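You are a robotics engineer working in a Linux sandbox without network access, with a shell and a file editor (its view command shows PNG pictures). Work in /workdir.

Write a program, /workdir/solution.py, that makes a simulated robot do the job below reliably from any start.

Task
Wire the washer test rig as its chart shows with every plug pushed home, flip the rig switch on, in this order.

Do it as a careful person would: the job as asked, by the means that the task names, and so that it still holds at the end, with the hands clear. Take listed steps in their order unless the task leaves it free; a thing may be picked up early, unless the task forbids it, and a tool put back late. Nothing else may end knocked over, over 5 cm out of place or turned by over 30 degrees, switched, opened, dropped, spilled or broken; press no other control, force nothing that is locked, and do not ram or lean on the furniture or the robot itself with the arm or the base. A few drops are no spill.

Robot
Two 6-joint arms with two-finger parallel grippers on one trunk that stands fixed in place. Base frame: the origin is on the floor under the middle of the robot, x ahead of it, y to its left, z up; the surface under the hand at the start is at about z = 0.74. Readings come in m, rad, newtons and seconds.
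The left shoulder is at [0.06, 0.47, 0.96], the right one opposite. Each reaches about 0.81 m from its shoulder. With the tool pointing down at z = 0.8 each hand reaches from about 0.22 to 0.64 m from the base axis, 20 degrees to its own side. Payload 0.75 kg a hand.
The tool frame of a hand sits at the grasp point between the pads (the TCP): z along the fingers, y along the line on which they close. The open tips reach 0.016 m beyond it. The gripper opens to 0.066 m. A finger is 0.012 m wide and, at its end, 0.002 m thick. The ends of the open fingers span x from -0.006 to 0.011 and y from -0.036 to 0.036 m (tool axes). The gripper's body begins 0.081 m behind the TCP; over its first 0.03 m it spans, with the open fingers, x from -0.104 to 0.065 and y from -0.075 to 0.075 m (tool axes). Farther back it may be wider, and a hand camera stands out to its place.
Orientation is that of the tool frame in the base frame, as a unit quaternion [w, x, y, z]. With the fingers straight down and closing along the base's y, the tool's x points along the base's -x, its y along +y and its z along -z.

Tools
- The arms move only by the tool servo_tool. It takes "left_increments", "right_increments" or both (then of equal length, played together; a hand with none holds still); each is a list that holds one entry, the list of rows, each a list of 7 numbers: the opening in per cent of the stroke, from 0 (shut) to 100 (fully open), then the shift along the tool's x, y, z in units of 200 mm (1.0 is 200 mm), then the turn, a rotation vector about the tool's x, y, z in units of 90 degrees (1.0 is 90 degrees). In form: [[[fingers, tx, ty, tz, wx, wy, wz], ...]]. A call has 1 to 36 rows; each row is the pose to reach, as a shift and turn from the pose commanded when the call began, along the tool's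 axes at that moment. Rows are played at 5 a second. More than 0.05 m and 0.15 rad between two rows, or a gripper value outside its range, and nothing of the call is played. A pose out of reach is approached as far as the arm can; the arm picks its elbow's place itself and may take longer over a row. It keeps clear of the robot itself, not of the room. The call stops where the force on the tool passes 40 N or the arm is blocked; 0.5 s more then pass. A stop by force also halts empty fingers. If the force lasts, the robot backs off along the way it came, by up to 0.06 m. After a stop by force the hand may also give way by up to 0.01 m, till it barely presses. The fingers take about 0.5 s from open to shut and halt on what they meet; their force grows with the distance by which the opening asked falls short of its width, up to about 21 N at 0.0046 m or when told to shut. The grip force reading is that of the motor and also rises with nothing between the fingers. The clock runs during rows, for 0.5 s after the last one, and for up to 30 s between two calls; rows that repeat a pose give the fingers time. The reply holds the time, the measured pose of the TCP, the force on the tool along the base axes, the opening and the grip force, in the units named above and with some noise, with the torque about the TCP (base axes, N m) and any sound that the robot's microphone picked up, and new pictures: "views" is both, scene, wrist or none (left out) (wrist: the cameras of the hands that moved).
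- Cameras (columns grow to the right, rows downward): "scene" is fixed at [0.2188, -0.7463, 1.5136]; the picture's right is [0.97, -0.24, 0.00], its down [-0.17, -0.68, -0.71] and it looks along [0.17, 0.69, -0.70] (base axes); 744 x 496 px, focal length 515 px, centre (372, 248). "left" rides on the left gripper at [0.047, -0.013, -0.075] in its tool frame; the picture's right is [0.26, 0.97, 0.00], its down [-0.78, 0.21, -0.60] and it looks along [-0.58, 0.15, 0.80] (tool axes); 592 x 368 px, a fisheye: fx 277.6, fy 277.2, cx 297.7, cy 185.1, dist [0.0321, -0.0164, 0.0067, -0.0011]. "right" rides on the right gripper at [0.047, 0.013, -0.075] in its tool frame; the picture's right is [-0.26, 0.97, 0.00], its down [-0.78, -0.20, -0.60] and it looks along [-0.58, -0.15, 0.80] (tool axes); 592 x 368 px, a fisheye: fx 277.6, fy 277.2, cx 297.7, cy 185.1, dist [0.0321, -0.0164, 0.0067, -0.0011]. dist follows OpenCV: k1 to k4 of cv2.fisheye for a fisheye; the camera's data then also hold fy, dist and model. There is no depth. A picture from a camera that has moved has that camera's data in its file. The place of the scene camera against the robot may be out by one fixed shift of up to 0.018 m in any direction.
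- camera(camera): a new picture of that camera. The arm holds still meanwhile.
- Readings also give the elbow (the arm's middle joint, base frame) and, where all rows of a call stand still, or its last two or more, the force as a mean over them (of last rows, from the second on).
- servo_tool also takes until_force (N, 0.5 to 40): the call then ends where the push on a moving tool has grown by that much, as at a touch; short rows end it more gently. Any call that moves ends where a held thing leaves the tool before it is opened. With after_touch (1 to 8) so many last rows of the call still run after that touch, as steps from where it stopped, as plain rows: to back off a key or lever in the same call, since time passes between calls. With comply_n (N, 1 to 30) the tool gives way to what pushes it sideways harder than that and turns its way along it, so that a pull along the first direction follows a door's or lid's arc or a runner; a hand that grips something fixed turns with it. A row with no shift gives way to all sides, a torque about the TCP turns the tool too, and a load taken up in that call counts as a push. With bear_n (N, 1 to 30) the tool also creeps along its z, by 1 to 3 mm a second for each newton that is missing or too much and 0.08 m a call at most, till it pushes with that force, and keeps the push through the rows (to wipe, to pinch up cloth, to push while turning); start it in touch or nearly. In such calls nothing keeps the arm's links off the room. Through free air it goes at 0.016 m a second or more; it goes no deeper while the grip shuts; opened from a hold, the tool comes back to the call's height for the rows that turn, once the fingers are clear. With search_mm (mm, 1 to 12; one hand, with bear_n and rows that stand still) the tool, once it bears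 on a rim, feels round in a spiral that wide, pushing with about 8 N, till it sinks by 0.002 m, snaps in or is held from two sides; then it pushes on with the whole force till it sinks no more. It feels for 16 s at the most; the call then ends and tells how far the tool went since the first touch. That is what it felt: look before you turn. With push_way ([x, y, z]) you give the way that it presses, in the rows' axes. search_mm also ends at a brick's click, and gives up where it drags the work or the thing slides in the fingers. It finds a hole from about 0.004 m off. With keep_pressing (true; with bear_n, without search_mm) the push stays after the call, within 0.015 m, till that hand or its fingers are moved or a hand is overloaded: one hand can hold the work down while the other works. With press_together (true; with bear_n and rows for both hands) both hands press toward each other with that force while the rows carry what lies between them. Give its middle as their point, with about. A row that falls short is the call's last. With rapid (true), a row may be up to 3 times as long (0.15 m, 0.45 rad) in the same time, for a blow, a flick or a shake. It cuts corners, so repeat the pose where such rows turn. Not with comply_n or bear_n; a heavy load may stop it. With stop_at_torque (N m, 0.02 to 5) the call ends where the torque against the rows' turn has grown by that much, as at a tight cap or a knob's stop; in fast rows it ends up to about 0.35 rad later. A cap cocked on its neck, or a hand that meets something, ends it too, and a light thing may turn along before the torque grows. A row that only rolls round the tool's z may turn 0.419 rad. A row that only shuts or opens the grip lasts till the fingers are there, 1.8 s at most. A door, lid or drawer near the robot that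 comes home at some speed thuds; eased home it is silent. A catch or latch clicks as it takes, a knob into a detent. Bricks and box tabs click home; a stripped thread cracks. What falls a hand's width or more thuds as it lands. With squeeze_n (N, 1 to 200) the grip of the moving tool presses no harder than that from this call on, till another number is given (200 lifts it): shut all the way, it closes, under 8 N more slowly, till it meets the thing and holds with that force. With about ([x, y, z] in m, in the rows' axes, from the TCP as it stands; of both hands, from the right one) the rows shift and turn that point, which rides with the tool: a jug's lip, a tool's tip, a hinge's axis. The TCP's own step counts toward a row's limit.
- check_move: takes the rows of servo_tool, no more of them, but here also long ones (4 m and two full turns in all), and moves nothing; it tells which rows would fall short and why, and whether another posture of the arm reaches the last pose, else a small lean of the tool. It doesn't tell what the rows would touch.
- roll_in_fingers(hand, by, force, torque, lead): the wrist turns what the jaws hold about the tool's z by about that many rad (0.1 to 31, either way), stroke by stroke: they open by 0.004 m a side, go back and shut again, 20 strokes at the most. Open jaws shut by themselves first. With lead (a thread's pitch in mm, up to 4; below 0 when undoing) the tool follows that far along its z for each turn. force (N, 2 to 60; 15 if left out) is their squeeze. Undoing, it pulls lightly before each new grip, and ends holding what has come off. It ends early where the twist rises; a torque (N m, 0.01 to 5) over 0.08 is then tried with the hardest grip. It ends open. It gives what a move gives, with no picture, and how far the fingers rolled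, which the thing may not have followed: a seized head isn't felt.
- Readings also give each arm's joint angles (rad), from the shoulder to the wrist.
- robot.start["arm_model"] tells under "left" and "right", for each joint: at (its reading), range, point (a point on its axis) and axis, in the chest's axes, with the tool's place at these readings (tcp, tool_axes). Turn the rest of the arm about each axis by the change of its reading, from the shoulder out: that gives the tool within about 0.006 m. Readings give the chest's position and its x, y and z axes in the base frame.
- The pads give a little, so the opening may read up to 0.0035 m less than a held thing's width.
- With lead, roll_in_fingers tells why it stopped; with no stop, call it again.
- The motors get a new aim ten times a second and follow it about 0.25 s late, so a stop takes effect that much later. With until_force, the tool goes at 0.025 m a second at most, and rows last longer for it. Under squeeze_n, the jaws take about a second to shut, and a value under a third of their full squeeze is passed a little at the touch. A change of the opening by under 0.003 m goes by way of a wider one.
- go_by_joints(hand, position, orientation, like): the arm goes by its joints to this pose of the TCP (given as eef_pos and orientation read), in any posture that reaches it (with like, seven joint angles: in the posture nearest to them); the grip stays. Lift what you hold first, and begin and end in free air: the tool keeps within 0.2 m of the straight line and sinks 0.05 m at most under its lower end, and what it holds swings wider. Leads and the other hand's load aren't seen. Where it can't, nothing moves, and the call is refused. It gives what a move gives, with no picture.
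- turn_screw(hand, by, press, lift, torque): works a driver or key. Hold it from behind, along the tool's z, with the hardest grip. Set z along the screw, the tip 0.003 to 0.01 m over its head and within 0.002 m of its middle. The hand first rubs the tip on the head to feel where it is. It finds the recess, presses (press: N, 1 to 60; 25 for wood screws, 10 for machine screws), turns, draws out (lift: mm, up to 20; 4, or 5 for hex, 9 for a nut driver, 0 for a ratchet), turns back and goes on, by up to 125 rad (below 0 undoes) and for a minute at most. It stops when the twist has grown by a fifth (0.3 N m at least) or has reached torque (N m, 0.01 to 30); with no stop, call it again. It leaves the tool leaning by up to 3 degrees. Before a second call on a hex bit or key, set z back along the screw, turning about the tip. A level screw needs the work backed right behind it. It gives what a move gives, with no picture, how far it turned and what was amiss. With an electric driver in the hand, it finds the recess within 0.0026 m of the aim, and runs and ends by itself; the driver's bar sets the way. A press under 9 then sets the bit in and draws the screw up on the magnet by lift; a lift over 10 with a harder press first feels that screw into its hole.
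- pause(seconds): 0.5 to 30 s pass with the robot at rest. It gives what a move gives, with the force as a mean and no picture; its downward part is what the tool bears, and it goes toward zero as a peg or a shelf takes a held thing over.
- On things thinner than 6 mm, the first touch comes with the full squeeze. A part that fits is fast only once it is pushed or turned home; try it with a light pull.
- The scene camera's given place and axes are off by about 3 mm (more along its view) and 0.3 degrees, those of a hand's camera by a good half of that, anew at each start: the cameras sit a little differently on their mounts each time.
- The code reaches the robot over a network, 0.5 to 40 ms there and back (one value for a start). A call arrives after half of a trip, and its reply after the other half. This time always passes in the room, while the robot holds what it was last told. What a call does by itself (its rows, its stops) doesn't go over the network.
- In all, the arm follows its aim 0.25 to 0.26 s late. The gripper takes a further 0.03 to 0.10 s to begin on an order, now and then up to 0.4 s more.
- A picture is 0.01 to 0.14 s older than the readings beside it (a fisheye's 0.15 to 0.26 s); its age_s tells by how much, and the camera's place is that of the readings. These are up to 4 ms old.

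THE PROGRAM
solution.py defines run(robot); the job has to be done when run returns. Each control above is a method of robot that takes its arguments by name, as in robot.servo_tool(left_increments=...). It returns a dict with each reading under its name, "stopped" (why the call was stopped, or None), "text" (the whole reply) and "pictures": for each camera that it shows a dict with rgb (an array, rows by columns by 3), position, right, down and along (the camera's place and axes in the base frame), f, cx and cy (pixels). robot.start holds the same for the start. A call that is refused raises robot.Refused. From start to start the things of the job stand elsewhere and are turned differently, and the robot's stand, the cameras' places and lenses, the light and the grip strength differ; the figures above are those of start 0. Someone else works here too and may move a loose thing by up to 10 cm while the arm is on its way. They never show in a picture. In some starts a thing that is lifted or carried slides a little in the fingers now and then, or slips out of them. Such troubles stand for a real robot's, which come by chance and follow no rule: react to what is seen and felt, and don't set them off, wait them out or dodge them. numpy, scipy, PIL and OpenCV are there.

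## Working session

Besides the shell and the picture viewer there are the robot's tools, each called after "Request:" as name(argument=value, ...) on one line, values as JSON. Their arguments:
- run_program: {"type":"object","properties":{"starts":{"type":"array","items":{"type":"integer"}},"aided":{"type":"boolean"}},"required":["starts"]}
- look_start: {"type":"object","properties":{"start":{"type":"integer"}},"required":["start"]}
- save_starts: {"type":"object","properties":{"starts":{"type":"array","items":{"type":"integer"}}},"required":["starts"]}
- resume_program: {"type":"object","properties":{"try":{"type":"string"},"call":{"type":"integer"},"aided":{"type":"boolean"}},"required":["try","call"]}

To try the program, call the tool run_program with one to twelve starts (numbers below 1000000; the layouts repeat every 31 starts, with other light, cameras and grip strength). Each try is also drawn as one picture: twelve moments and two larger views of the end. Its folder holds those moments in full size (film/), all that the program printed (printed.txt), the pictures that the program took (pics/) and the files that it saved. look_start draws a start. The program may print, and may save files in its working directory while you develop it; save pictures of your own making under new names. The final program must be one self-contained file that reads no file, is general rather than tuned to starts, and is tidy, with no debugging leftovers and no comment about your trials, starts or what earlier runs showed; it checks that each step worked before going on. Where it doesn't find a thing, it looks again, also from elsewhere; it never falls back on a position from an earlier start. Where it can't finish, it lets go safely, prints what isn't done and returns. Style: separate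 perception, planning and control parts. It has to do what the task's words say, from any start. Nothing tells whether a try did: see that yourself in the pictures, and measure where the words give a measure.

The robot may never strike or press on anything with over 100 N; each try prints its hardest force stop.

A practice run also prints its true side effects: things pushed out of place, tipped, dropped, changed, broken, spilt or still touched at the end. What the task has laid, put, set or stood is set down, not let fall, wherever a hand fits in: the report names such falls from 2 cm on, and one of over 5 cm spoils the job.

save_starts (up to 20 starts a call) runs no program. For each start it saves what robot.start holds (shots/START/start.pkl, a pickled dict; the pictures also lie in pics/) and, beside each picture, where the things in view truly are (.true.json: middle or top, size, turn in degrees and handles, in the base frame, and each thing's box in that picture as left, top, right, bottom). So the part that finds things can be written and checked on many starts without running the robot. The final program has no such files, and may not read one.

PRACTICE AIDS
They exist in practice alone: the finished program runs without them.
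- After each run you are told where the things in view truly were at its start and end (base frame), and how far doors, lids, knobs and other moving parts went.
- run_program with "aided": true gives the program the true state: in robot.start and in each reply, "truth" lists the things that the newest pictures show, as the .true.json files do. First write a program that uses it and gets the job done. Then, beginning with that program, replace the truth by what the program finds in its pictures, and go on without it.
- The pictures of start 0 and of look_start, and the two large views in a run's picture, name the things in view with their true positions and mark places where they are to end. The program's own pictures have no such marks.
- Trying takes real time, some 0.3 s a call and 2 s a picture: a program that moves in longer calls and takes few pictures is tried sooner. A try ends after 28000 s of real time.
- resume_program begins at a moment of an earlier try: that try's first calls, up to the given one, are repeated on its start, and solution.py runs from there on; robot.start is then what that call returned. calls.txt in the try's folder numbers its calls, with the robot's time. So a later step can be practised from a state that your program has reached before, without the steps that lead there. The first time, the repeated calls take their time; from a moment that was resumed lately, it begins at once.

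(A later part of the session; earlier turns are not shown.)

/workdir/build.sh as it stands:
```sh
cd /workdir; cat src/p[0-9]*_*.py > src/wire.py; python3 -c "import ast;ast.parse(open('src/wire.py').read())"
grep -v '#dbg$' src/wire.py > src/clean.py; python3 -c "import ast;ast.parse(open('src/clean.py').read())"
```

```bash
cd /workdir; cat src/p5_plan.py src/p6_arm.py
```

```text
# ======================================================================================
# Planning
# ======================================================================================
# Solids as (lower corner, upper corner): the bench, the rig's board, its boxes and the parts on it.
FIXED_SOLIDS = np.array([
    [(-1, -1, -1), (1, 1, -0.006)],
    [(BOARD_FRONT, -0.45, 0), (0.14, 0.45, FRONT_Z[0])],
    [(0, -0.44, 0), (0.14, 0.44, FRONT_Z[1])],
    [(0.02, -0.44, 0), (0.14, 0.44, 0.125)],
])
TRAVEL_Z = 0.13
CARRY_Z = 0.056
CARRY_X = -0.10
HOVER = 0.045
STAND_OFF = 0.012
RELEASE_OPENING = 0.031
HOVER_OPENING = 0.042


def hand_points(opening):
    """Points on the outside of the hand, in the tool's frame."""
    depth = np.linspace(0, 0.066, 12)
    points = [np.c_[edge + slope * depth, side * (opening / 2 + thickness * (0.002 + 0.38 * depth)), FINGERTIP[2] - depth]
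              for edge, slope in ((-0.002, -0.39), (0.008, 0.27)) for side in (-1, 1) for thickness in (0, 1)]
    for x, half_width, z in ((-0.04, 0.075, -0.075), (0.025, 0.075, -0.075), (0.065, 0.025, -0.072),
                             (-0.10, 0.035, -0.095), (-0.122, 0.035, -0.12)):
        points.append(np.array([[x, y, z] for y in np.linspace(-half_width, half_width, 5)]))
    return np.concatenate(points)


def solids_of(sockets):
    """All that the hand must not touch: the fixed solids and the plugs that are in."""
    plugs = [[(-0.04, socket.y - PLUG_HALF[1], SOCKET_Z - PLUG_HALF[2]), (0, socket.y + PLUG_HALF[1], SOCKET_Z + PLUG_HALF[2])]
             for socket in sockets if socket.filled]
    return np.concatenate([FIXED_SOLIDS, np.reshape(plugs, (-1, 2, 3))])


def clearance(tool, opening, solids):
    """The least distance between the hand and the solids; below zero if it is in one."""
    points = apply(tool, hand_points(opening))[:, None]
    return np.maximum(solids[:, 0] - points, points - solids[:, 1]).max(-1).min()


def strain(arm, tool):
    """How near a pose takes the arm to the ends of its reach or to a straight wrist; inf if too near."""
    joints = arm.joints_for(tool)
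    if joints is None:
        return np.inf
    room = np.r_[arm.chain.room(joints)[[1, 2, 3, 5]], joints[4]]
    spare = (room - [0.025, 0.35, 0.9, 0.15, 0.18]) / [0.25, 0.4, 0.8, 0.3, 0.25]
    return np.inf if spare.min() < 0 else 3 * (np.maximum(1 - spare, 0) ** 2).sum()


def pose_cost(arm, tool, opening, solids):
    """How bad it is to work at a pose; inf if it can't be done."""
    gap = clearance(tool, opening, solids)
    return np.inf if gap < 0.001 else strain(arm, tool) + max(0.005 - gap, 0) / 0.002


def grasp_pose(tilt, setback, swivel=0):
    """The tool in the frame of a level plug: its fingertips low on the body and short of the front."""
    lean = np.radians(tilt)
    tips = [0.006 * np.tan(lean) - 0.001 - setback, 0, 0.005 * abs(np.sin(lean)) - 0.0055]
    return hand_pose(tips, tilt, swivel) @ pose(-FINGERTIP)


@dataclass
class Plan:
    """Which arm takes a plug how, and the plug's goal.

    The hand comes `swivel` degrees askew, and the closing fingers turn the plug into line.
    """
    cost: float
    arm: "Arm"
    tilt: float
    setback: float
    swivel: float
    goal: np.ndarray

    def tool_at(self, plug):
        return level(plug.pose) @ grasp_pose(self.tilt, self.setback, self.swivel)


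def plan_move(arms, plug, goal, solids, tilts=(15, 20, 25, 30, 35, 40, 45)):
    """The easiest way to take a plug and bring it to `goal`, or None."""
    best = Plan(np.inf, None, 0, 0, 0, goal)
    for arm, tilt, setback in itertools.product(arms, tilts, (0, 0.004)):
        cost = abs(tilt - 24) / 20 + 100 * setback
        if cost < best.cost:
            cost += 1.5 * pose_cost(arm, goal @ grasp_pose(tilt, setback), RELEASE_OPENING, solids)
        for swivel in (0, -12, 12, -24, 24):
            plan = Plan(cost + (swivel / 16) ** 2, arm, tilt, setback, swivel, goal)
            if plan.cost < best.cost:
                plan.cost += pose_cost(arm, plan.tool_at(plug), RELEASE_OPENING, solids)
                best = min(best, plan, key=lambda option: option.cost)
    return best if best.arm else None


def plan_relay(arms, plug, socket, solids, others):
    """A move to a free place on the bench from which the plug is easier to plug in, or None."""
    places = []
    turned = heading(plug.pose)
    for x, y, yaw in itertools.product((-0.11, -0.15), np.linspace(plug.at[1], socket.y, 5), {0, 0.35 * turned}):
        place = Plug(plug.colour, pose([x, y, PLUG_HALF[2]], [0, 0, np.radians(yaw)]))
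        onward = plan_move(arms, place, socket.home, solids, (20, 30, 40))
        if onward and not nearest(others, place.at, 0.035):
            places.append((onward.cost + 5 * norm(place.at - plug.at), place.pose))
    options = []
    for cost, place in sorted(places, key=lambda entry: entry[0]):
        if plan := plan_move(arms, plug, place, solids, (-10, 0, 10, 25, 40)):
            plan.cost += cost
            options.append(plan)
        if len(options) == 4:
            break
    return min(options, key=lambda plan: plan.cost, default=None)


def fitted_grasp(plug, plan, room):
    """The tool's pose and opening for a grasp with so much room on each side; it stays above a lead that is close."""
    left, right = np.clip((np.array(room) - 0.002) / 2, 0.004, 0.006)
    opening = 2 * PLUG_HALF[1] + left + right + 0.01 * abs(np.sin(np.radians(plan.swivel)))
    return pose([0, 0, 0.003 * (min(room) < 0.008)]) @ plan.tool_at(plug) @ pose([0, (left - right) / 2, 0]), opening


def squared_grasp(plug, swivel, tool):
    """The tool's pose in the frame of a plug that the fingers have just centred and turned into line."""
    grasp = inv(level(plug.pose) @ pose(turn=[0, 0, np.radians(swivel)])) @ tool
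    return hand_pose([grasp[0, 3], 0, grasp[2, 3]], np.degrees(np.arctan2(-grasp[2, 0], -grasp[0, 0])))


def clearing_stroke(taken, plug, plan):
    """How the shut fingers sweep other leads, which take up the points `taken`, out of the way of a grasp.

    Returns the tool's poses where they come down, where they stop and over the grasp, all just above
    the plug's top; None if nothing is in the way.
    """
    tool = plan.tool_at(plug)
    along = tool[:3, 2]
    rise = plug.at[2] + PLUG_HALF[2] + 0.0015 - apply(tool, FINGERTIP + [FINGERTIP_HALF, 0, 0])[2]
    skim = tool @ pose([0, 0, rise / along[2]])
    frame = pose(apply(skim, FINGERTIP), [0, 0, np.radians(heading(tool) + 180)])
    spots = apply(inv(frame), taken - np.outer((taken[:, 2] - frame[2, 3]) / along[2], along))[:, :2]
    caught = spots[(np.abs(spots) < [0.013, RELEASE_OPENING / 2 + 0.003]).all(1)]
    if len(caught) < 5:
        return None
    onward = unit(apply(inv(frame), plan.goal[:3, 3])[:2])

    def shifted(shift):
        return pose(frame[:3, :2] @ shift) @ skim

    def push_from(entry):
        return unit(caught[np.argsort(norm(caught - entry, axis=1))[:max(len(caught) // 4, 5)]].mean(0) - entry)

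    def cost(entry):
        hit = (np.abs(spots - entry) < [0.0085, 0.005]).all(1).sum()
        return 0.01 * hit + norm(entry) + 0.005 * push_from(entry) @ (onward + [1, 0])

    for entry in sorted(grid_shifts(*np.eye(2), 0.024, 0.003), key=cost)[:20]:
        stroke = shifted(entry), shifted(0.01 * push_from(entry)), skim
        if all(pose_cost(plan.arm, way, 0, FIXED_SOLIDS) < np.inf for way in stroke):
            return stroke
    return None


def tipping_stroke(plug, plan):
    """The tool's poses between which the shut fingers push over a plug that lies on its side."""
    return [level(plug.pose) @ pose([0, y, PLUG_HALF[1]]) @ grasp_pose(plan.tilt, 0) for y in (0.018, -0.008)]


def carry_path(start, goal):
    """A plug's way from where it lies to just before its goal: low, but over the plugs that are in."""
    if abs(start[1, 3] - goal[1, 3]) < 0.02 or goal[2, 3] < SOCKET_Z:
        return [pose([min(-0.07 - start[0, 3], 0), 0, CARRY_Z - start[2, 3]]) @ start]
    return [pose([min(CARRY_X - start[0, 3], 0), 0, CARRY_Z - start[2, 3]]) @ start,
            pose([CARRY_X - goal[0, 3], 0, CARRY_Z - goal[2, 3]]) @ goal]


def on_bench(tool, grasp):
    """A pose of the tool lowered until the plug in it, or a fingertip, all but touches the bench."""
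    body = np.r_[CORNERS * (PLUG_HALF - 0.001), [NOSE_TIP - [0, 0, 0.004]]]
    lowest = min(apply(tool @ inv(grasp), body)[:, 2].min(), apply(tool, hand_points(0))[:, 2].min())
    return pose([min(-0.05 - tool[0, 3], 0), 0, 0.002 - lowest]) @ tool


def way_up(arm):
    """The poses that take the hand straight out of its work to the travelling height."""
    tool = arm.tool
    rise = TRAVEL_Z - tool[2, 3]
    ways = [pose([0, 0, rise]) @ tool, tool @ pose([0, 0, -rise]), tool @ pose([0, 0, -rise / 2])]
    return [way for way in ways if rise > 0.02 and strain(arm, way) < np.inf][:1]


def vantage(arms, liked_arm, place, away, liked_tilt, yaw):
    """An arm and a pose from which `place` shows between the open fingers, `away` beyond them."""
    options = []
    for arm, tilt in itertools.product(arms, (0, 12, 24, 36, 48)):
        tool = hand_pose(place, tilt, yaw) @ pose([0.25 * away - 0.005, 0, -away])
        cost = pose_cost(arm, tool, FULL_OPENING, FIXED_SOLIDS) + abs(tilt - liked_tilt) / 25
        options.append((cost + 1.5 * (arm is not liked_arm), arm, tool))
    cost, arm, tool = min(options, key=lambda option: option[0])
    if cost == np.inf:
        raise Trouble("no hand can look there")
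    return arm, tool


def switch_pose(arms):
    """The arm for the switch, and its pose with the shut fingertips where the lever stands upright."""
    options = []
    for arm, tilt in itertools.product(arms, (20, 25, 30, 35, 40, 45)):
        tips = LEVER_PIVOT + [0, 0, 0.007 + FINGERTIP_HALF * np.sin(np.radians(tilt))]
        tool = hand_pose(tips, tilt) @ pose(-FINGERTIP)
        options.append((strain(arm, tool) + abs(tilt - 25) / 20, arm, tool))
    return min(options, key=lambda option: option[0])[1:]


def pair_up(sockets, loose):
    """Give the known loose plugs their sockets, such that the two ends of a lead don't cross."""
    pairs = []
    for colour, plugs in loose.items():
        empty = [socket for socket in sockets if socket.colour == colour and not socket.filled]
        pairs += min((list(zip(plugs, order)) for order in itertools.permutations(empty)),
                     key=lambda choice: sum((plug.at[1] - socket.y) ** 2 for plug, socket in choice))
    return pairs


def lead_path(plugs, length):
    """Roughly how a lead lies, given its plugs' poses: back from each, bulging a little, and across."""
    tails = np.array([apply(plug, [-PLUG_HALF[0] - TAIL_LENGTH, 0, 0])[:2] for plug in plugs])
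    span = abs(tails[0, 1] - tails[1, 1])
    back = tails[:, 0].mean() - (length + 0.043 - span) / 2
    legs = []
    for x, y in tails:
        depth, out = max(x - back, 0.03), np.sign(y - tails[:, 1].mean())
        legs.append([(x + TAIL_LENGTH, y), (x, y), (x - 0.55 * depth, y + 0.11 * out * depth), (x - 0.85 * depth, y),
                     (x - depth, y - out * min(0.05, span / 2))])
    bends = legs[0] + legs[1][::-1]
    return np.concatenate([np.linspace(a, b, 20) for a, b in zip(bends, bends[1:])])


def next_pair(pairs, sockets, side):
    """The plug and socket to do next, in the order that least often lays a lead over a plug or drags one.

    `side` is that of the arm at work, which is kept where that costs nothing.
    """
    plugs = {socket.name: plug for plug, socket in pairs}
    by_name = {socket.name: socket for socket in sockets}
    ends = {colour: frozenset(socket.name for socket in sockets if socket.colour == colour) for colour in HUES}

    @lru_cache(None)
    def hindrance(name, colour, loose):
        """What a lead with these ends still loose adds to the cost of filling the socket `name`."""
        if len(loose) == 2:
            stretch = norm(plugs[min(loose - {name})].at - by_name[name].home[:3, 3]) - LEAD_LENGTHS[colour]
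            return (name in loose) * 6 * max(stretch + 0.04, 0)
        order = sorted(ends[colour], key=lambda end: end == name)
        path = lead_path([plugs[end].pose if end in loose else by_name[end].home for end in order], LEAD_LENGTHS[colour])
        gap = norm(path[:60 if name in loose else None] - plugs[name].at[:2], axis=1).min()
        return np.clip((0.034 - gap) / 0.022, 0, 1) ** 2

    def cost(name, loose, last_side):
        own_side = 1 if by_name[name].y + plugs[name].at[1] > 0.08 else -1
        own = sum(hindrance(name, colour, loose & ends[colour]) for colour in HUES)
        return own + 0.03 * (own_side != last_side) + least_cost(loose - {name}, own_side)

    @lru_cache(None)
    def least_cost(loose, last_side):
        return min((cost(name, loose, last_side) for name in loose), default=0)

    log("order cost", float(least_cost(frozenset(plugs), side)))  #dbg
    return min(pairs, key=lambda pair: cost(pair[1].name, frozenset(plugs), side) + 0.4 * pair[1].tries)

# ======================================================================================
# Control: one arm
# ======================================================================================
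class Arm:
    """Moves one arm to true poses, allowing for its calibration and for the friction in its joints.

    A joint only turns once its command leads it by enough to beat the friction.  `lead` is the
    estimate of command minus reading, so that a joint that is to turn back is first told to cross
    that dead band.
    """
    DEAD_BAND = np.array([0.0025, 0.012, 0.006, 0.0025, 0.0027, 0.003])
    STIFFNESS = 220
    MAX_ROWS = 36
    ROW_UNITS = np.array([0.2] * 3 + [np.pi / 2] * 3)

    def __init__(self, robot, hand, calibration):
        self.robot, self.hand, self.calibration = robot, hand, calibration
        self.chain = calibration.chains[hand]
        self.side = 1 if hand == "left" else -1
        self.grip = FULL_OPENING
        self.lead = np.zeros(6)
        self.mount = None
        self.trim = np.eye(4)
        self.note(robot.start)

    def note(self, reply):
        """Take in the readings of a reply; the tool's pose tells the joints more finely than they read."""
        self.reply = reply
        self.opening = reply[f"{self.hand}_opening"]
        self.force = np.array(reply[f"{self.hand}_force"])  #dbg
        coarse = np.array(reply[f"{self.hand}_joint angles"])[self.chain.used]
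        turn = Rotation.from_quat(np.roll(reply[f"{self.hand}_orientation"], -1)).as_matrix()
        tool, points, axes = self.chain.lines(coarse)
        trust = np.array([1e4] * 3 + [1.6e3] * 3)
        rates = turn_rates(points, axes, tool) * trust[:, None]
        error = twist(inv(tool) @ pose(reply[f"{self.hand}_eef_pos"], turn)) * trust
        self.joints = coarse + np.linalg.solve(rates.T @ rates + 2e3 ** 2 * np.eye(6), rates.T @ error)

    @property
    def tool(self):
        return self.calibration.tool(self.hand, self.joints) @ self.trim

    def trim_to(self, view):
        """Take up what the calibration misses hereabouts, from the pose of a picture just taken."""
        if self.mount is not None:
            self.trim = inv(self.calibration.tool(self.hand, self.joints)) @ view.pose @ self.mount

    def joints_for(self, goal):
        """The joint readings at which the tool is truly at `goal`, or None if it can't get there."""
        offsets = self.calibration.offsets(self.hand)
        joints = self.chain.reach(self.calibration.rig @ goal @ inv(self.trim))
        return None if joints is None or self.chain.room(joints - offsets).min() < 0 else joints - offsets

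    def band(self, joints):
        """The leads at which each joint begins to turn down and up; the shoulder's grows with its load."""
        points = self.chain.lines(joints)[1]
        low = -self.DEAD_BAND.copy()
        low[1] = -0.002 - 0.078 * norm((points[2] + points[4])[:2] / 2 - points[1, :2])
        return low, self.DEAD_BAND

    def lead_for(self, joints, turn):
        low, high = self.band(joints)
        return np.where(turn > 0.0007, high, np.where(turn < -0.0007, low, np.clip(self.lead, low, high)))

    def rows_through(self, aims):
        """The commands with more put between them, so that no step is too long for a row."""
        rows = [self.joints + self.lead]
        for aim in aims:
            change = twist(inv(self.chain.tool(rows[-1])) @ self.chain.tool(aim))
            rows += list(np.linspace(rows[-1], aim, int(max(norm(change[:3]) / 0.045, norm(change[3:]) / 0.135)) + 2)[1:])
        return rows[1:]

    def play(self, aims, grip, **options):
        """Send commands, given as joint angles, in as few calls as may be; False if they were stopped."""
        aims, self.grip = self.rows_through(aims), grip
        while aims:
            count = len(aims) if len(aims) <= self.MAX_ROWS else self.MAX_ROWS - 6
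            batch, aims = aims[:count], aims[count:]
            origin = inv(self.chain.tool(self.joints + self.lead))
            rows = [[100 * grip / FULL_OPENING, *(twist(origin @ self.chain.tool(aim)) / self.ROW_UNITS).tolist()]
                    for aim in batch]
            try:
                self.note(self.robot.servo_tool(**{f"{self.hand}_increments": [rows]}, **({} if aims else options)))
            except self.robot.Refused as refusal:
                raise Trouble(f"a move was refused ({refusal})") from refusal
            if self.reply["stopped"]:
                self.lead = np.zeros(6)
                return False
            self.lead = batch[-1] - self.joints
        return True

    def move(self, *goals, grip=None, speed=0.15, hold=2, free=True, **options):
        """Go through poses, evenly in the joints, at `speed` (m/s); `free` says that nothing is touched."""
        target, aims = self.joints, []
        for goal in goals:
            start, target = target, self.joints_for(goal)
            if target is None:
                raise Trouble(f"the {self.hand} arm can't reach a pose")
            change = twist(inv(self.chain.tool(start)) @ self.chain.tool(target))
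            count = max(norm(change[:3]) * 5 / speed, norm(change[3:]) / 0.1, np.abs(target - start).max() / 0.15)
            ends = [joints + self.lead_for(joints, target - start) for joints in (start, target)]
            aims += list(np.linspace(*ends, int(count) + 2)[1:])
        done = self.play(aims + aims[-1:] * hold, self.grip if grip is None else grip, **options)
        if done and free:
            turned = self.joints - start
            self.lead = self.lead_for(self.joints, turned * (np.abs(turned) > 0.003))
        return done

    def miss(self, goal, point):
        """How far a point that rides with the tool is from where `goal` puts it."""
        return apply(self.tool, point) - apply(goal, point)

    def approach(self, start, goal, point, within, tries, **options):
        """Bring a point to within a box round its goal; each new try comes from `start`, so friction acts alike."""
        self.move(goal, hold=1, **options)
        log("   near", self.miss(goal, point) * 1000)  #dbg
        for _ in range(tries):
            if (np.abs(self.miss(goal, point)) < within).all():
                break
            self.move(start, goal, hold=1, speed=0.05)
            log("   near", self.miss(goal, point) * 1000)  #dbg

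    def set_grip(self, grip, rows=3, **options):
        return self.play([self.joints + self.lead] * rows, grip, **options)

    def shove(self, distance, force):
        """Advance the command into the rig by a distance, and by as much again as adds a force that way."""
        tool, points, axes = self.chain.lines(self.joints)
        rates = turn_rates(points, axes, tool)
        way = np.r_[self.tool[0, :3], 0, 0, 0]
        aim = self.joints + self.lead
        further = aim + np.linalg.lstsq(rates, distance * way, rcond=1e-3)[0] + force * way @ rates / self.STIFFNESS
        return self.play([(aim + further) / 2, further, further], self.grip)

    def relax(self):
        """Stop pressing on whatever is touched."""
        self.play([self.joints + self.lead / 2, self.joints, self.joints], self.grip)

    def holds_plug(self):
        return self.grip == 0 and -0.0035 < self.opening - 2 * PLUG_HALF[1] < 0.0015

    def heard(self, sound):
        return any(line.startswith("heard") and sound in line for line in self.reply["text"].splitlines())
```

```bash
cd /workdir; cat src/p7_job.py; cat devtools.py
```

```text
# ======================================================================================
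# Control: getting about and looking
# ======================================================================================
class Hands:
    """Both arms, of which one at a time is over the bench, and what their cameras have seen."""

    def __init__(self, robot):
        self.calibration = Calibration({hand: Chain(robot.start, hand) for hand in ("left", "right")})
        self.arms = [Arm(robot, hand, self.calibration) for hand in self.calibration.chains]
        self.eyes = Eyes(self.calibration)
        self.unparked = list(self.arms)
        self.sockets = []

    def from_base(self, tool):
        return inv(self.calibration.rig) @ tool

    def park(self, arm):
        arm.move(*way_up(arm), self.from_base(hand_pose([0.30, 0.45 * arm.side, 1.02], 5)), speed=0.2, hold=0)
        self.unparked = [other for other in self.unparked if other is not arm]

    def travel(self, arm, goal, grip=FULL_OPENING):
        """Bring a hand to a pose over the bench, with the other one out of the way, and look."""
        for other in self.unparked:
            if other is not arm:
                self.park(other)
        self.unparked = [arm]
        way = way_up(arm) if norm(arm.tool[:2, 3] - goal[:2, 3]) > 0.06 else []
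        if not arm.move(*way, goal, grip=grip, speed=0.2, views="wrist"):
            arm.move(*way_up(arm), goal, speed=0.1, views="wrist")
        return self.look(arm)

    def look(self, arm):
        if arm.hand not in arm.reply["pictures"]:
            arm.set_grip(arm.grip, 1, views="wrist")
        view = self.eyes.place(arm.hand, arm.joints, arm.reply["pictures"][arm.hand])
        if view:
            arm.trim_to(view)
            if not arm.holds_plug():
                self.eyes.note_plugs(view, self.sockets)
        return view

    def look_at(self, place, away, arm=None, tilt=12, yaw=0):
        """Look at a place between the open fingers, if it may be with this arm, tilt and heading."""
        return self.travel(*vantage(self.arms, arm or self.unparked[-1], place, away, tilt, yaw))

    def look_from(self, arm, place, tilts, yaw=0):
        """Look from a place at the first of some tilts that is in reach; None if there is none."""
        tools = [tool for tilt in tilts if strain(arm, tool := hand_pose(place, tilt, yaw)) < np.inf]
        return self.travel(arm, tools[0]) if tools else None

    def find_rig(self, arm):
        for x, y, z, tilt in ((0.36, 0.2, 0.96, 35), (0.34, 0.08, 0.98, 30), (0.34, 0.3, 0.94, 40), (0.3, 0.15, 1, 25)):
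            if self.travel(arm, self.from_base(hand_pose([x, y * arm.side, z], tilt)), grip=0):
                return
        raise Trouble(f"the {arm.hand} hand's camera didn't find the rig")

    def survey(self):
        """Find the rig with each hand, read its plates and the chart, and see where the plugs lie."""
        colours, names = {}, {}

        def chart_is_read():
            return len(set(colours.values())) == len(set(names.values())) == len(CHART_ROWS)

        def read_from(arm, y, z):
            if not chart_is_read() and (view := self.look_from(arm, [-0.14, y, z], (30, 38), -8 * arm.side)):
                found = read_chart(arm.reply["pictures"][arm.hand], self.calibration.rig @ view.pose, view.white)
                colours.update(found[0])
                names.update(found[1])
                log("chart", len(colours), len(names))  #dbg

        for arm in self.arms:
            self.find_rig(arm)
            views = [self.look_from(arm, [-0.15, 0.03 * arm.side, 0.14], (40, 30))]
            read_from(arm, 0.02, 0.25)
            views += [self.look_from(arm, [-0.17, y * arm.side, 0.17], (0, 10, 20, 30)) for y in (0.08, 0.25, 0.42)]
            arm.mount = find_mount([view for view in views if view], arm.chain.tool(arm.joints))
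        for arm, y, z in itertools.product(self.arms, (0.08, -0.04, 0.14), (0.24, 0.30)):
            read_from(arm, y, z)
        for away, y in itertools.product((0.08, 0.05, 0.12), PLATE_SOCKETS):
            if y not in self.eyes.plates.values():
                self.look_at([0, y, SOCKET_Z + 0.02], away, tilt=36)
        if not chart_is_read() or len(self.eyes.plates) < len(PLATE_SOCKETS):
            raise Trouble("the chart or the plates could not be read")
        for letter, y in CONTROLLER_SOCKETS.items():
            self.sockets += [Socket(letter, y, colours[letter]),
                             Socket(names[letter], self.eyes.plates[names[letter]], colours[letter])]

    def search(self):
        """Look over the bench from one place after another until every loose plug is known."""
        for x, z, spots in ((-0.17, 0.17, (0.08, 0.25, 0.42)), (-0.11, 0.14, (0.0, 0.16, 0.33, 0.5)),
                            (-0.25, 0.16, (0.04, 0.2, 0.36, 0.52))):
            for arm, y in itertools.product(self.arms, spots):
                sides = {np.sign(sum(socket.y for socket in self.sockets if socket.colour == colour))
                         for colour in self.eyes.missing(self.sockets)}
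                if arm.side in sides or sides and y < 0.2:
                    self.look_from(arm, [x, y * arm.side, z], (0, 10, 20, 30))

    def find_again(self, view, plug, within):
        """A loose plug as this picture shows it."""
        found = nearest(lying_plugs(view, plug.colour), plug.at, within)
        if found is None:
            self.eyes.forget(plug)
            snap(view, plug.pose, "lost")  #dbg
            raise Trouble(f"the {plug.colour} plug isn't where it was")
        log("  seen", found.at * 1000, heading(found.pose), "fit", found.fit, "up", found.pose[2, 2], "marks", view.n)  #dbg
        snap(view, found.pose, "seen")  #dbg
        return found


# ======================================================================================
# Control: the job
# ======================================================================================
MAX_TRIES = 7


class Wirer(Hands):
    """Does the job step by step, and checks each step."""

    # ---------------------------------------------------------------- taking a plug
    def plan(self, plug, socket):
        solids = solids_of(self.sockets)
        plan = plan_move(self.arms, plug, socket.home, solids)
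        if plan is None or plan.cost > 7:
            others = [other for plugs in self.eyes.loose.values() for other in plugs if norm(other.at - plug.at) > 0.01]
            plan = plan_relay(self.arms, plug, socket, solids, others) or plan
        if plan is None:
            raise Trouble(f"no hand can take the {plug.colour} plug")
        log("  plan", plan.arm.hand, plan.cost, plan.tilt, plan.setback, plan.swivel, plan.goal[:3, 3] * 1000)  #dbg
        return plan

    def stroke(self, arm, entry, end):
        """Come down with the fingers shut, and sweep sideways."""
        arm.move(entry @ pose([0, 0, -0.03]), grip=0, speed=0.08)
        arm.move(entry @ pose([0, 0, -0.008]), speed=0.08, hold=1)
        arm.move(entry, end, speed=0.04, hold=1, free=False)
        log("  stroke", (apply(entry, FINGERTIP)) * 1000, apply(end, FINGERTIP) * 1000, arm.miss(end, FINGERTIP) * 1000, arm.force)  #dbg

    def uncover(self, plug, plan, views):
        """Sweep other leads off a plug; returns the plug and the latest picture of it."""
        taken, view = leads_over(views, plug, np.arange(0.004, 0.04, 0.002)), views[-1]
        for _ in range(3):
            if (stroke := clearing_stroke(taken, plug, plan)) is None:
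                break
            self.stroke(plan.arm, *stroke[:2])
            plan.arm.move(stroke[2], grip=HOVER_OPENING, speed=0.04, free=False, views="wrist")
            view = self.look(plan.arm)
            plug = self.find_again(view, plug, 0.03)
            taken = leads_over([view], plug, [0.0105, 0.0125])
        return plug, view

    def close_on(self, arm, plug, tool, opening):
        """Lower the open fingers round a plug, to the pose `tool`, and shut them."""
        above = tool @ pose([0, 0, -0.016])
        is_low = norm(arm.miss(above, FINGERTIP)) < 0.012
        arm.approach(above @ pose([0, 0, -0.008]), above, FINGERTIP, 0.002, 0 if is_low else 2, grip=opening, speed=0.08)
        arm.move(tool, speed=0.05, hold=1, free=False)
        log("  down", arm.miss(tool, FINGERTIP) * 1000, arm.force)  #dbg
        if norm(arm.miss(tool, FINGERTIP)) < 0.006:
            arm.set_grip(0)
        log("  shut", arm.opening * 1000)  #dbg
        if not arm.holds_plug():
            arm.set_grip(opening)
            arm.move(tool @ pose([0, 0, -HOVER]), speed=0.08)
            raise Trouble(f"the fingers didn't get hold of the {plug.colour} plug")

    def pick(self, plug, plan, overview):
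        """Take a plug off the bench as planned; returns the tool's pose in the plug's frame."""
        arm = plan.arm
        view = self.travel(arm, plan.tool_at(plug) @ pose([0, 0, -HOVER]), grip=HOVER_OPENING)
        plug = self.find_again(view, plug, 0.025)
        if abs(plug.pose[2, 2]) < 0.5:
            self.stroke(arm, *tipping_stroke(plug, plan))
            raise Trouble(f"the {plug.colour} plug lay on its side")
        plug, view = self.uncover(plug, plan, [overview, view])
        tool, opening = fitted_grasp(plug, plan, room_beside(view, plug))
        log("  room", np.array(room_beside(view, plug)) * 1000)  #dbg
        if pose_cost(arm, tool, opening, solids_of(self.sockets)) == np.inf:
            raise Trouble(f"the {plug.colour} plug lies otherwise than it seemed")
        self.close_on(arm, plug, tool, opening)
        self.eyes.forget(plug)
        return squared_grasp(plug, plan.swivel, arm.tool)

    # ---------------------------------------------------------------- with a plug in the hand
    def carry(self, arm, poses, **options):
        arrived = arm.move(*poses, speed=0.1, **options)
        if not arm.holds_plug():
            raise Trouble("the plug slipped out of the fingers")
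        if not arrived:
            raise Trouble("the hand was held back")

    def measure_grasp(self, arm, colour, grasp):
        """The tool's pose in the frame of the held plug, as the camera shows it."""
        view = self.look(arm)
        plug = held_plug(view, colour, arm.tool @ inv(grasp))
        log("  held", plug.fit, twist(grasp @ inv(arm.tool) @ plug.pose) * 1000, "marks", view.n)  #dbg
        snap(view, plug.pose, "held")  #dbg
        return inv(plug.pose) @ arm.tool if plug.fit > 0.5 else grasp

    def let_go(self, arm):
        """Open the fingers, draw the hand back along them, and look."""
        arm.relax()
        for _ in range(3):
            if arm.opening < RELEASE_OPENING - 0.005:
                arm.set_grip(RELEASE_OPENING, 2)
        arm.move(arm.tool @ pose([0, 0, -HOVER]), speed=0.08, views="wrist")
        return self.look(arm)

    def lay_down(self, arm, tool, grasp):
        """Set the held plug on the bench, with the tool turned as at `tool` and at its place."""
        tool = on_bench(tool, grasp)
        way = [pose([min(CARRY_X - arm.tool[0, 3], 0), 0, 0]) @ arm.tool, pose([0, 0, CARRY_Z - PLUG_HALF[2]]) @ tool]
        arm.move(*[at for at in way if strain(arm, at) < np.inf], pose([0, 0, 0.008]) @ tool, speed=0.1, hold=1)
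        arm.move(tool, speed=0.04, free=False)
        self.let_go(arm)

    def enter(self, arm, aim, grasp):
        """Feed the nose in as if the socket were where `aim` puts the plug; True if it went in."""
        def tool_at(depth):
            return pose([depth - NOSE_LENGTH, 0, 0]) @ aim @ grasp

        nose = apply(inv(grasp), NOSE_TIP)
        arm.approach(tool_at(-0.011), tool_at(-0.004), nose, [0.003, 0.0008, 0.001], 3, speed=0.04)
        arm.move(tool_at(0.009), speed=0.02, hold=1, free=False)
        log("   feed", (apply(arm.tool, nose) - [0, *aim[1:3, 3]]) * 1000, arm.force)  #dbg
        if apply(arm.tool, nose)[0] < 0.004:
            arm.shove(0.002, 0)
            log("   feed", (apply(arm.tool, nose) - [0, *aim[1:3, 3]]) * 1000, arm.force)  #dbg
        return apply(arm.tool, nose)[0] > 0.004 and arm.holds_plug()

    def push_home(self, arm, socket, grasp):
        """Push a plug whose nose is in its socket until it snaps; False if it proves not to be in."""
        nose = apply(inv(grasp), NOSE_TIP)
        for distance, force in [(0.003, 4)] + [(0.0012, 2)] * 10:
            moved = arm.shove(distance, force)
            depth, *aside = apply(arm.tool, nose) - [0, socket.y, SOCKET_Z]
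            log("   push", np.r_[depth, aside] * 1000, arm.force, moved, arm.heard("snap"))  #dbg
            socket.latched = arm.heard("snap")
            if socket.latched or not moved or depth > NOSE_LENGTH + 0.003 or not arm.holds_plug():
                break
            if depth < 0.0055 and norm(aside) > 0.003:
                return False
        return socket.latched or depth > 0.0055 or not moved

    def insert(self, arm, socket, grasp):
        """Bring the held plug to its socket and push it in; it is still held afterward."""
        before = pose([-NOSE_LENGTH - STAND_OFF, 0, 0]) @ socket.home
        path = [way @ grasp for way in carry_path(arm.tool @ inv(grasp), socket.home)]
        path = [pose([0, 0, 0.015]) @ arm.tool] + [way for way in path if strain(arm, way) < np.inf]
        for y, z in ((0, 0), (0, 0), (0, -0.002), (0, 0.002), (0.0015, 0), (-0.0015, 0)):
            self.carry(arm, [*path, pose([-0.008, 0, 0]) @ before @ grasp, before @ grasp], views="wrist")
            grasp, path = self.measure_grasp(arm, socket.colour, grasp), []
            if pose_cost(arm, socket.home @ grasp, 2 * PLUG_HALF[1], solids_of(self.sockets)) == np.inf:
                break
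            if self.enter(arm, pose([0, y, z]) @ socket.home, grasp) and self.push_home(arm, socket, grasp):
                return
        raise Trouble(f"the {socket.colour} plug didn't go into {socket.name}")

    # ---------------------------------------------------------------- plugs that are in
    def push_again(self, plug, socket):
        """Take hold of a plug that stands out of its socket and push it; returns a picture of it."""
        plan = plan_move(self.arms, plug, socket.home, solids_of(other for other in self.sockets if other is not socket))
        if plan is None:
            raise Trouble(f"no hand can take the plug in {socket.name}")
        grasp = grasp_pose(plan.tilt, plan.setback)
        view = self.travel(plan.arm, level(plug.pose) @ grasp @ pose([0, 0, -HOVER]), grip=RELEASE_OPENING)
        plug = seated_plug(view, socket.colour, socket.home)
        if socket.has_home(plug) or plug.fit < 0.5:
            return view
        self.close_on(plan.arm, plug, level(plug.pose) @ grasp, RELEASE_OPENING)
        self.push_home(plan.arm, socket, inv(level(plug.pose)) @ plan.arm.tool)
        return self.let_go(plan.arm)

    def secure(self, socket, view):
        """See that a plug is home: look from elsewhere if it doesn't show well, and push again if it stands out."""
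        fits = []
        for tilt, yaw in ((24, 0), (36, 15), (12, -15), (24, 0), (None, None)):
            plug = seated_plug(view, socket.colour, socket.home)
            log("  seated", socket.name, plug.fit, twist(inv(socket.home) @ plug.pose) * 1000)  #dbg
            snap(view, plug.pose, "in " + socket.name)  #dbg
            fits.append(plug.fit)
            if socket.has_home(plug):
                socket.latched = True
                return
            if max(fits[-2:]) < 0.25 and len(fits) > 1:
                socket.filled = socket.latched = False
                raise Trouble(f"there is no plug in {socket.name}")
            if plug.fit > 0.6:
                socket.latched = False
                view = self.push_again(plug, socket) if tilt else view
            elif tilt:
                view = self.look_at(socket.home[:3, 3], 0.05, tilt=tilt, yaw=yaw)

    def inspect(self):
        """Look once more at every plug that was put in, since later work may have pulled on its lead."""
        side = self.unparked[-1].side
        unseen = sorted((socket for socket in self.sockets if socket.filled), key=lambda socket: -side * socket.y)
        while unseen:
            first = unseen[0]
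            near = [socket for socket in unseen if abs(socket.y - first.y) < 0.11]
            view = self.look_at([-PLUG_HALF[0], np.mean([socket.y for socket in near]), SOCKET_Z], 0.09, tilt=24)
            for socket in near:
                plug = seated_plug(view, socket.colour, socket.home)
                log("  inspect", socket.name, plug.fit, twist(inv(socket.home) @ plug.pose) * 1000)  #dbg
                snap(view, plug.pose, "ok " + socket.name)  #dbg
                if socket.has_home(plug):
                    socket.latched = True
                    unseen.remove(socket)
            if first in unseen:
                unseen.remove(first)
                self.attempt(self.secure, first, self.look_at(first.home[:3, 3], 0.05, tilt=24))

    # ---------------------------------------------------------------- the wiring
    def attempt(self, action, *arguments):
        try:
            action(*arguments)
        except Trouble as trouble:
            print(f"Setback: {trouble}.")
            log("TROUBLE", trouble)  #dbg

    def wire(self, plug, socket):
        """One try at bringing a plug into its socket, or at least to a better place on the bench."""
        log("wire", plug.colour, socket.name, plug.at * 1000, heading(plug.pose))  #dbg
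        likely = plan_move(self.arms, plug, socket.home, FIXED_SOLIDS, (20, 35))
        overview = self.look_at(plug.at, 0.11, likely and likely.arm)
        plug = self.find_again(overview, plug, 0.12)
        plan = self.plan(plug, socket)
        grasp = self.pick(plug, plan, overview)
        arm, picked_at = plan.arm, plan.arm.tool
        try:
            if plan.goal[2, 3] < SOCKET_Z:
                self.carry(arm, [pose([0, 0, CARRY_Z - PLUG_HALF[2]]) @ picked_at])
                return self.lay_down(arm, plan.goal @ grasp, grasp)
            self.insert(arm, socket, grasp)
        except Trouble:
            if arm.holds_plug():
                self.lay_down(arm, picked_at, grasp)
            raise
        socket.filled = True
        self.secure(socket, self.let_go(arm))

    def wire_all(self):
        """Fill the empty sockets, as far as their plugs can be found and the tries last."""
        while empty := [socket for socket in self.sockets if not socket.filled and socket.tries < MAX_TRIES]:
            self.search()
            pairs = [pair for pair in pair_up(self.sockets, self.eyes.loose) if pair[1] in empty]
            if not pairs:
                return
            plug, socket = next_pair(pairs, self.sockets, self.unparked[-1].side)
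            socket.tries += 1
            self.attempt(self.wire, plug, socket)

    # ---------------------------------------------------------------- the switch
    def flip_switch(self):
        """Push the lever over with the shut fingertips, a little farther at each try; True once it is on."""
        arm, tool = switch_pose(self.arms)
        watch = pose([-0.03, 0, 0.045]) @ tool
        for end in (-0.002, 0, 0.002):
            if switch_is_on(self.travel(arm, watch)):
                return True
            arm.move(pose([-0.034, 0, 0.004]) @ tool, grip=0, speed=0.08)
            arm.approach(pose([-0.032, 0, 0]) @ tool, pose([-0.022, 0, 0]) @ tool, FINGERTIP, 0.0015, 2, speed=0.05)
            for x in np.linspace(-0.010, end, 3):
                moved = arm.move(pose([x, 0, 0]) @ tool, speed=0.03, hold=1, free=False)
                log("   flip", apply(arm.tool, FINGERTIP) * 1000, arm.force)  #dbg
                if arm.heard("click") or not moved:
                    break
            arm.move(pose([-0.02, 0, 0.003]) @ tool, watch, speed=0.08)
        return switch_is_on(self.travel(arm, watch))

    def is_wired(self):
        return bool(self.sockets) and all(socket.latched for socket in self.sockets)


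def run(robot):
    robot = Proxy(robot)  #dbg
    wirer = Wirer(robot)
    switched_on = False
    try:
        wirer.survey()
        for _ in range(4):
            wirer.wire_all()
            wirer.inspect()
            if wirer.is_wired():
                switched_on = wirer.flip_switch()
                break
    except Trouble as trouble:
        print(f"Stopped: {trouble}.")
    for arm in wirer.unparked:
        wirer.attempt(wirer.park, arm)
    if switched_on:
        print("Done: every plug is home and the rig is switched on.")
    else:
        unwired = [socket.name for socket in wirer.sockets if not socket.latched] if wirer.sockets else ["all"]
        print(f"Not done: the rig is not switched on; sockets left to wire: {', '.join(unwired) or 'none'}.")
import pickle,time,os,sys,numpy as np,cv2
np.set_printoptions(suppress=True,linewidth=200,precision=1)
N=[0,0.];T0=time.time();IMS=[]
def log(*a):
    with open('log.txt','a') as f:
        print('%4d %4.0f %4.0f'%(N[0],N[1],time.time()-T0),*[('%.3f'%x if abs(x)<1 else '%.1f'%x) if isinstance(x,float) else x for x in a],file=f)
def _apply(T,P): return np.asarray(P)@T[:3,:3].T+T[:3,3]
def snap(v,P,tag,size=150,span=.04):
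    u=v.project(P[:3,3]);r=span/np.linalg.norm(P[:3,3]-v.pose[:3,3])*v.focal[0];s=size/2/r
    A=np.array([[-s,0,size/2+s*u[0]],[0,-s,size/2+s*u[1]]])
    im=cv2.warpAffine(np.clip(255*(v.rgb[...,::-1]/255.)**.7,0,255).astype(np.uint8),A,(size,size),flags=cv2.INTER_CUBIC)
    X=np.array([[x,y,z] for x in (-.0133,.0133) for y in (-.0093,.0093) for z in (-.0073,.0073)]+[[.026,y,.004] for y in (-.006,.006)])
    if tag!='switch':
        for a in (v.project(_apply(P,X))@A[:,:2].T+A[:,2]).round().astype(int): cv2.circle(im,tuple(a),1,(255,255,255),-1)
    cv2.putText(im,f'{N[0]} {tag}',(2,12),0,.4,(0,255,255),1,cv2.LINE_AA);IMS.append(im)
    L=IMS+[IMS[0]*0]*(-len(IMS)%12)
    cv2.imwrite('crops.jpg',np.vstack([np.hstack(L[i:i+12]) for i in range(0,len(L),12)]),[1,90])
class Proxy:
    def __init__(s,robot):
        s._r=robot;s.start=robot.start;s.Refused=robot.Refused;s._f=open('log.pkl','wb');pickle.dump(robot.start,s._f)
    def __getattr__(s,name):
        def call(**kw):
            try: o=getattr(s._r,name)(**kw)
            except s._r.Refused as e: log('REFUSED',e);raise
            pickle.dump((name,kw,o),s._f);s._f.flush();N[0]+=1;N[1]=o.get('t',N[1])
            if o.get('stopped'): log('STOPPED',o['stopped'][:150])
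            for l in o['text'].split('\n'):
                if not l.startswith(('left','right','t:','chest','stop','heard: snap','picture')) and l.strip(): log('TEXT',l[:200])
            return o
        return call
```

```bash
cd /workdir; sh build.sh; cp src/wire.py solution.py
```

```text
(no output)
```

Request:
run_program(starts=[3,4])

```text
start 3: the program ran to its end; ended at 438 s after 252 calls; force stops 0; side effects: none; picture: runs/012_start3/film.png
truly, at the start (base frame, m): blue lead middle [0.269, 0.199, 0.743]; blue plug middle [0.403, 0.004, 0.748], turned -88.0 degrees; blue plug middle [0.392, 0.403, 0.748], turned -88.0 degrees; green lead middle [0.283, 0.201, 0.743]; green plug middle [0.361, 0.044, 0.748], turned -96.0 degrees; green plug middle [0.398, 0.332, 0.748], turned -97.0 degrees; red lead middle [0.304, 0.177, 0.743]; red plug middle [0.399, 0.116, 0.748], turned -70.0 degrees; red plug middle [0.339, 0.285, 0.748], turned -70.0 degrees; yellow lead middle [0.321, -0.273, 0.743]; yellow plug middle [0.406, -0.198, 0.748], turned -101.0 degrees; yellow plug middle [0.372, -0.374, 0.748], turned -101.0 degrees; orange lead middle [0.298, -0.309, 0.743]; orange plug middle [0.373, -0.151, 0.748], turned -81.0 degrees; orange plug middle [0.418, -0.438, 0.748], turned -81.0 degrees; purple lead middle [0.256, -0.292, 0.743]
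truly, at the end (base frame, m): blue lead middle [0.326, 0.214, 0.754]; blue plug middle [0.476, 0.061, 0.786], turned -93.0 degrees; blue plug middle [0.476, 0.345, 0.786], turned -89.0 degrees; green lead middle [0.386, 0.088, 0.769]; green plug middle [0.475, -0.072, 0.786], turned -90.0 degrees; green plug middle [0.476, 0.245, 0.786], turned -90.0 degrees; red lead middle [0.4, 0.081, 0.769]; red plug middle [0.476, 0.016, 0.786], turned -89.0 degrees; red plug middle [0.476, 0.145, 0.786], turned -90.0 degrees; yellow lead middle [0.396, -0.205, 0.771]; yellow plug middle [0.477, -0.16, 0.786], turned -90.0 degrees; yellow plug middle [0.476, -0.245, 0.786], turned -89.0 degrees; orange lead middle [0.369, -0.23, 0.757]; orange plug middle [0.475, -0.116, 0.785], turned -89.0 degrees; orange plug middle [0.476, -0.345, 0.785], turned -90.0 degrees; purple lead middle [0.354, -0.232, 0.754]
Done: every plug is home and the rig is switched on.

start 4: the program ran to its end; ended at 97 s after 25 calls; force stops 0; side effects: none; picture: runs/012_start4/film.png
truly, at the start (base frame, m): blue lead middle [0.332, 0.278, 0.743]; blue plug middle [0.456, 0.076, 0.748], turned -91.0 degrees; blue plug middle [0.462, 0.476, 0.748], turned -91.0 degrees; green lead middle [0.275, 0.288, 0.739]; green plug middle [0.351, 0.133, 0.748], turned -99.0 degrees; green plug middle [0.397, 0.416, 0.748], turned -97.0 degrees; red lead middle [0.374, 0.338, 0.743]; red plug middle [0.41, 0.241, 0.748], turned -111.0 degrees; red plug middle [0.475, 0.408, 0.748], turned -111.0 degrees; yellow lead middle [0.412, -0.194, 0.743]; yellow plug middle [0.484, -0.106, 0.748], turned -92.0 degrees; yellow plug middle [0.479, -0.286, 0.748], turned -92.0 degrees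; orange lead middle [0.36, -0.173, 0.743]; orange plug middle [0.481, -0.045, 0.748], turned -99.0 degrees; orange plug middle [0.434, -0.332, 0.748], turned -99.0 degrees; purple lead middle [0.339, -0.203, 0.743]
truly, at the end (base frame, m): blue lead middle [0.332, 0.278, 0.743]; blue plug middle [0.456, 0.076, 0.748], turned -91.0 degrees; blue plug middle [0.462, 0.476, 0.748], turned -91.0 degrees; green lead middle [0.275, 0.288, 0.739]; green plug middle [0.351, 0.133, 0.748], turned -99.0 degrees; green plug middle [0.397, 0.416, 0.748], turned -97.0 degrees; red lead middle [0.374, 0.338, 0.743]; red plug middle [0.41, 0.241, 0.748], turned -111.0 degrees; red plug middle [0.475, 0.408, 0.748], turned -111.0 degrees; yellow lead middle [0.412, -0.194, 0.743]; yellow plug middle [0.484, -0.106, 0.748], turned -92.0 degrees; yellow plug middle [0.479, -0.286, 0.748], turned -92.0 degrees; orange lead middle [0.36, -0.173, 0.743]; orange plug middle [0.481, -0.045, 0.748], turned -99.0 degrees; orange plug middle [0.434, -0.332, 0.748], turned -99.0 degrees; purple lead middle [0.339, -0.203, 0.743]
Stopped: the chart or the plates could not be read.
Not done: the rig is not switched on; sockets left to wire: all.
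```

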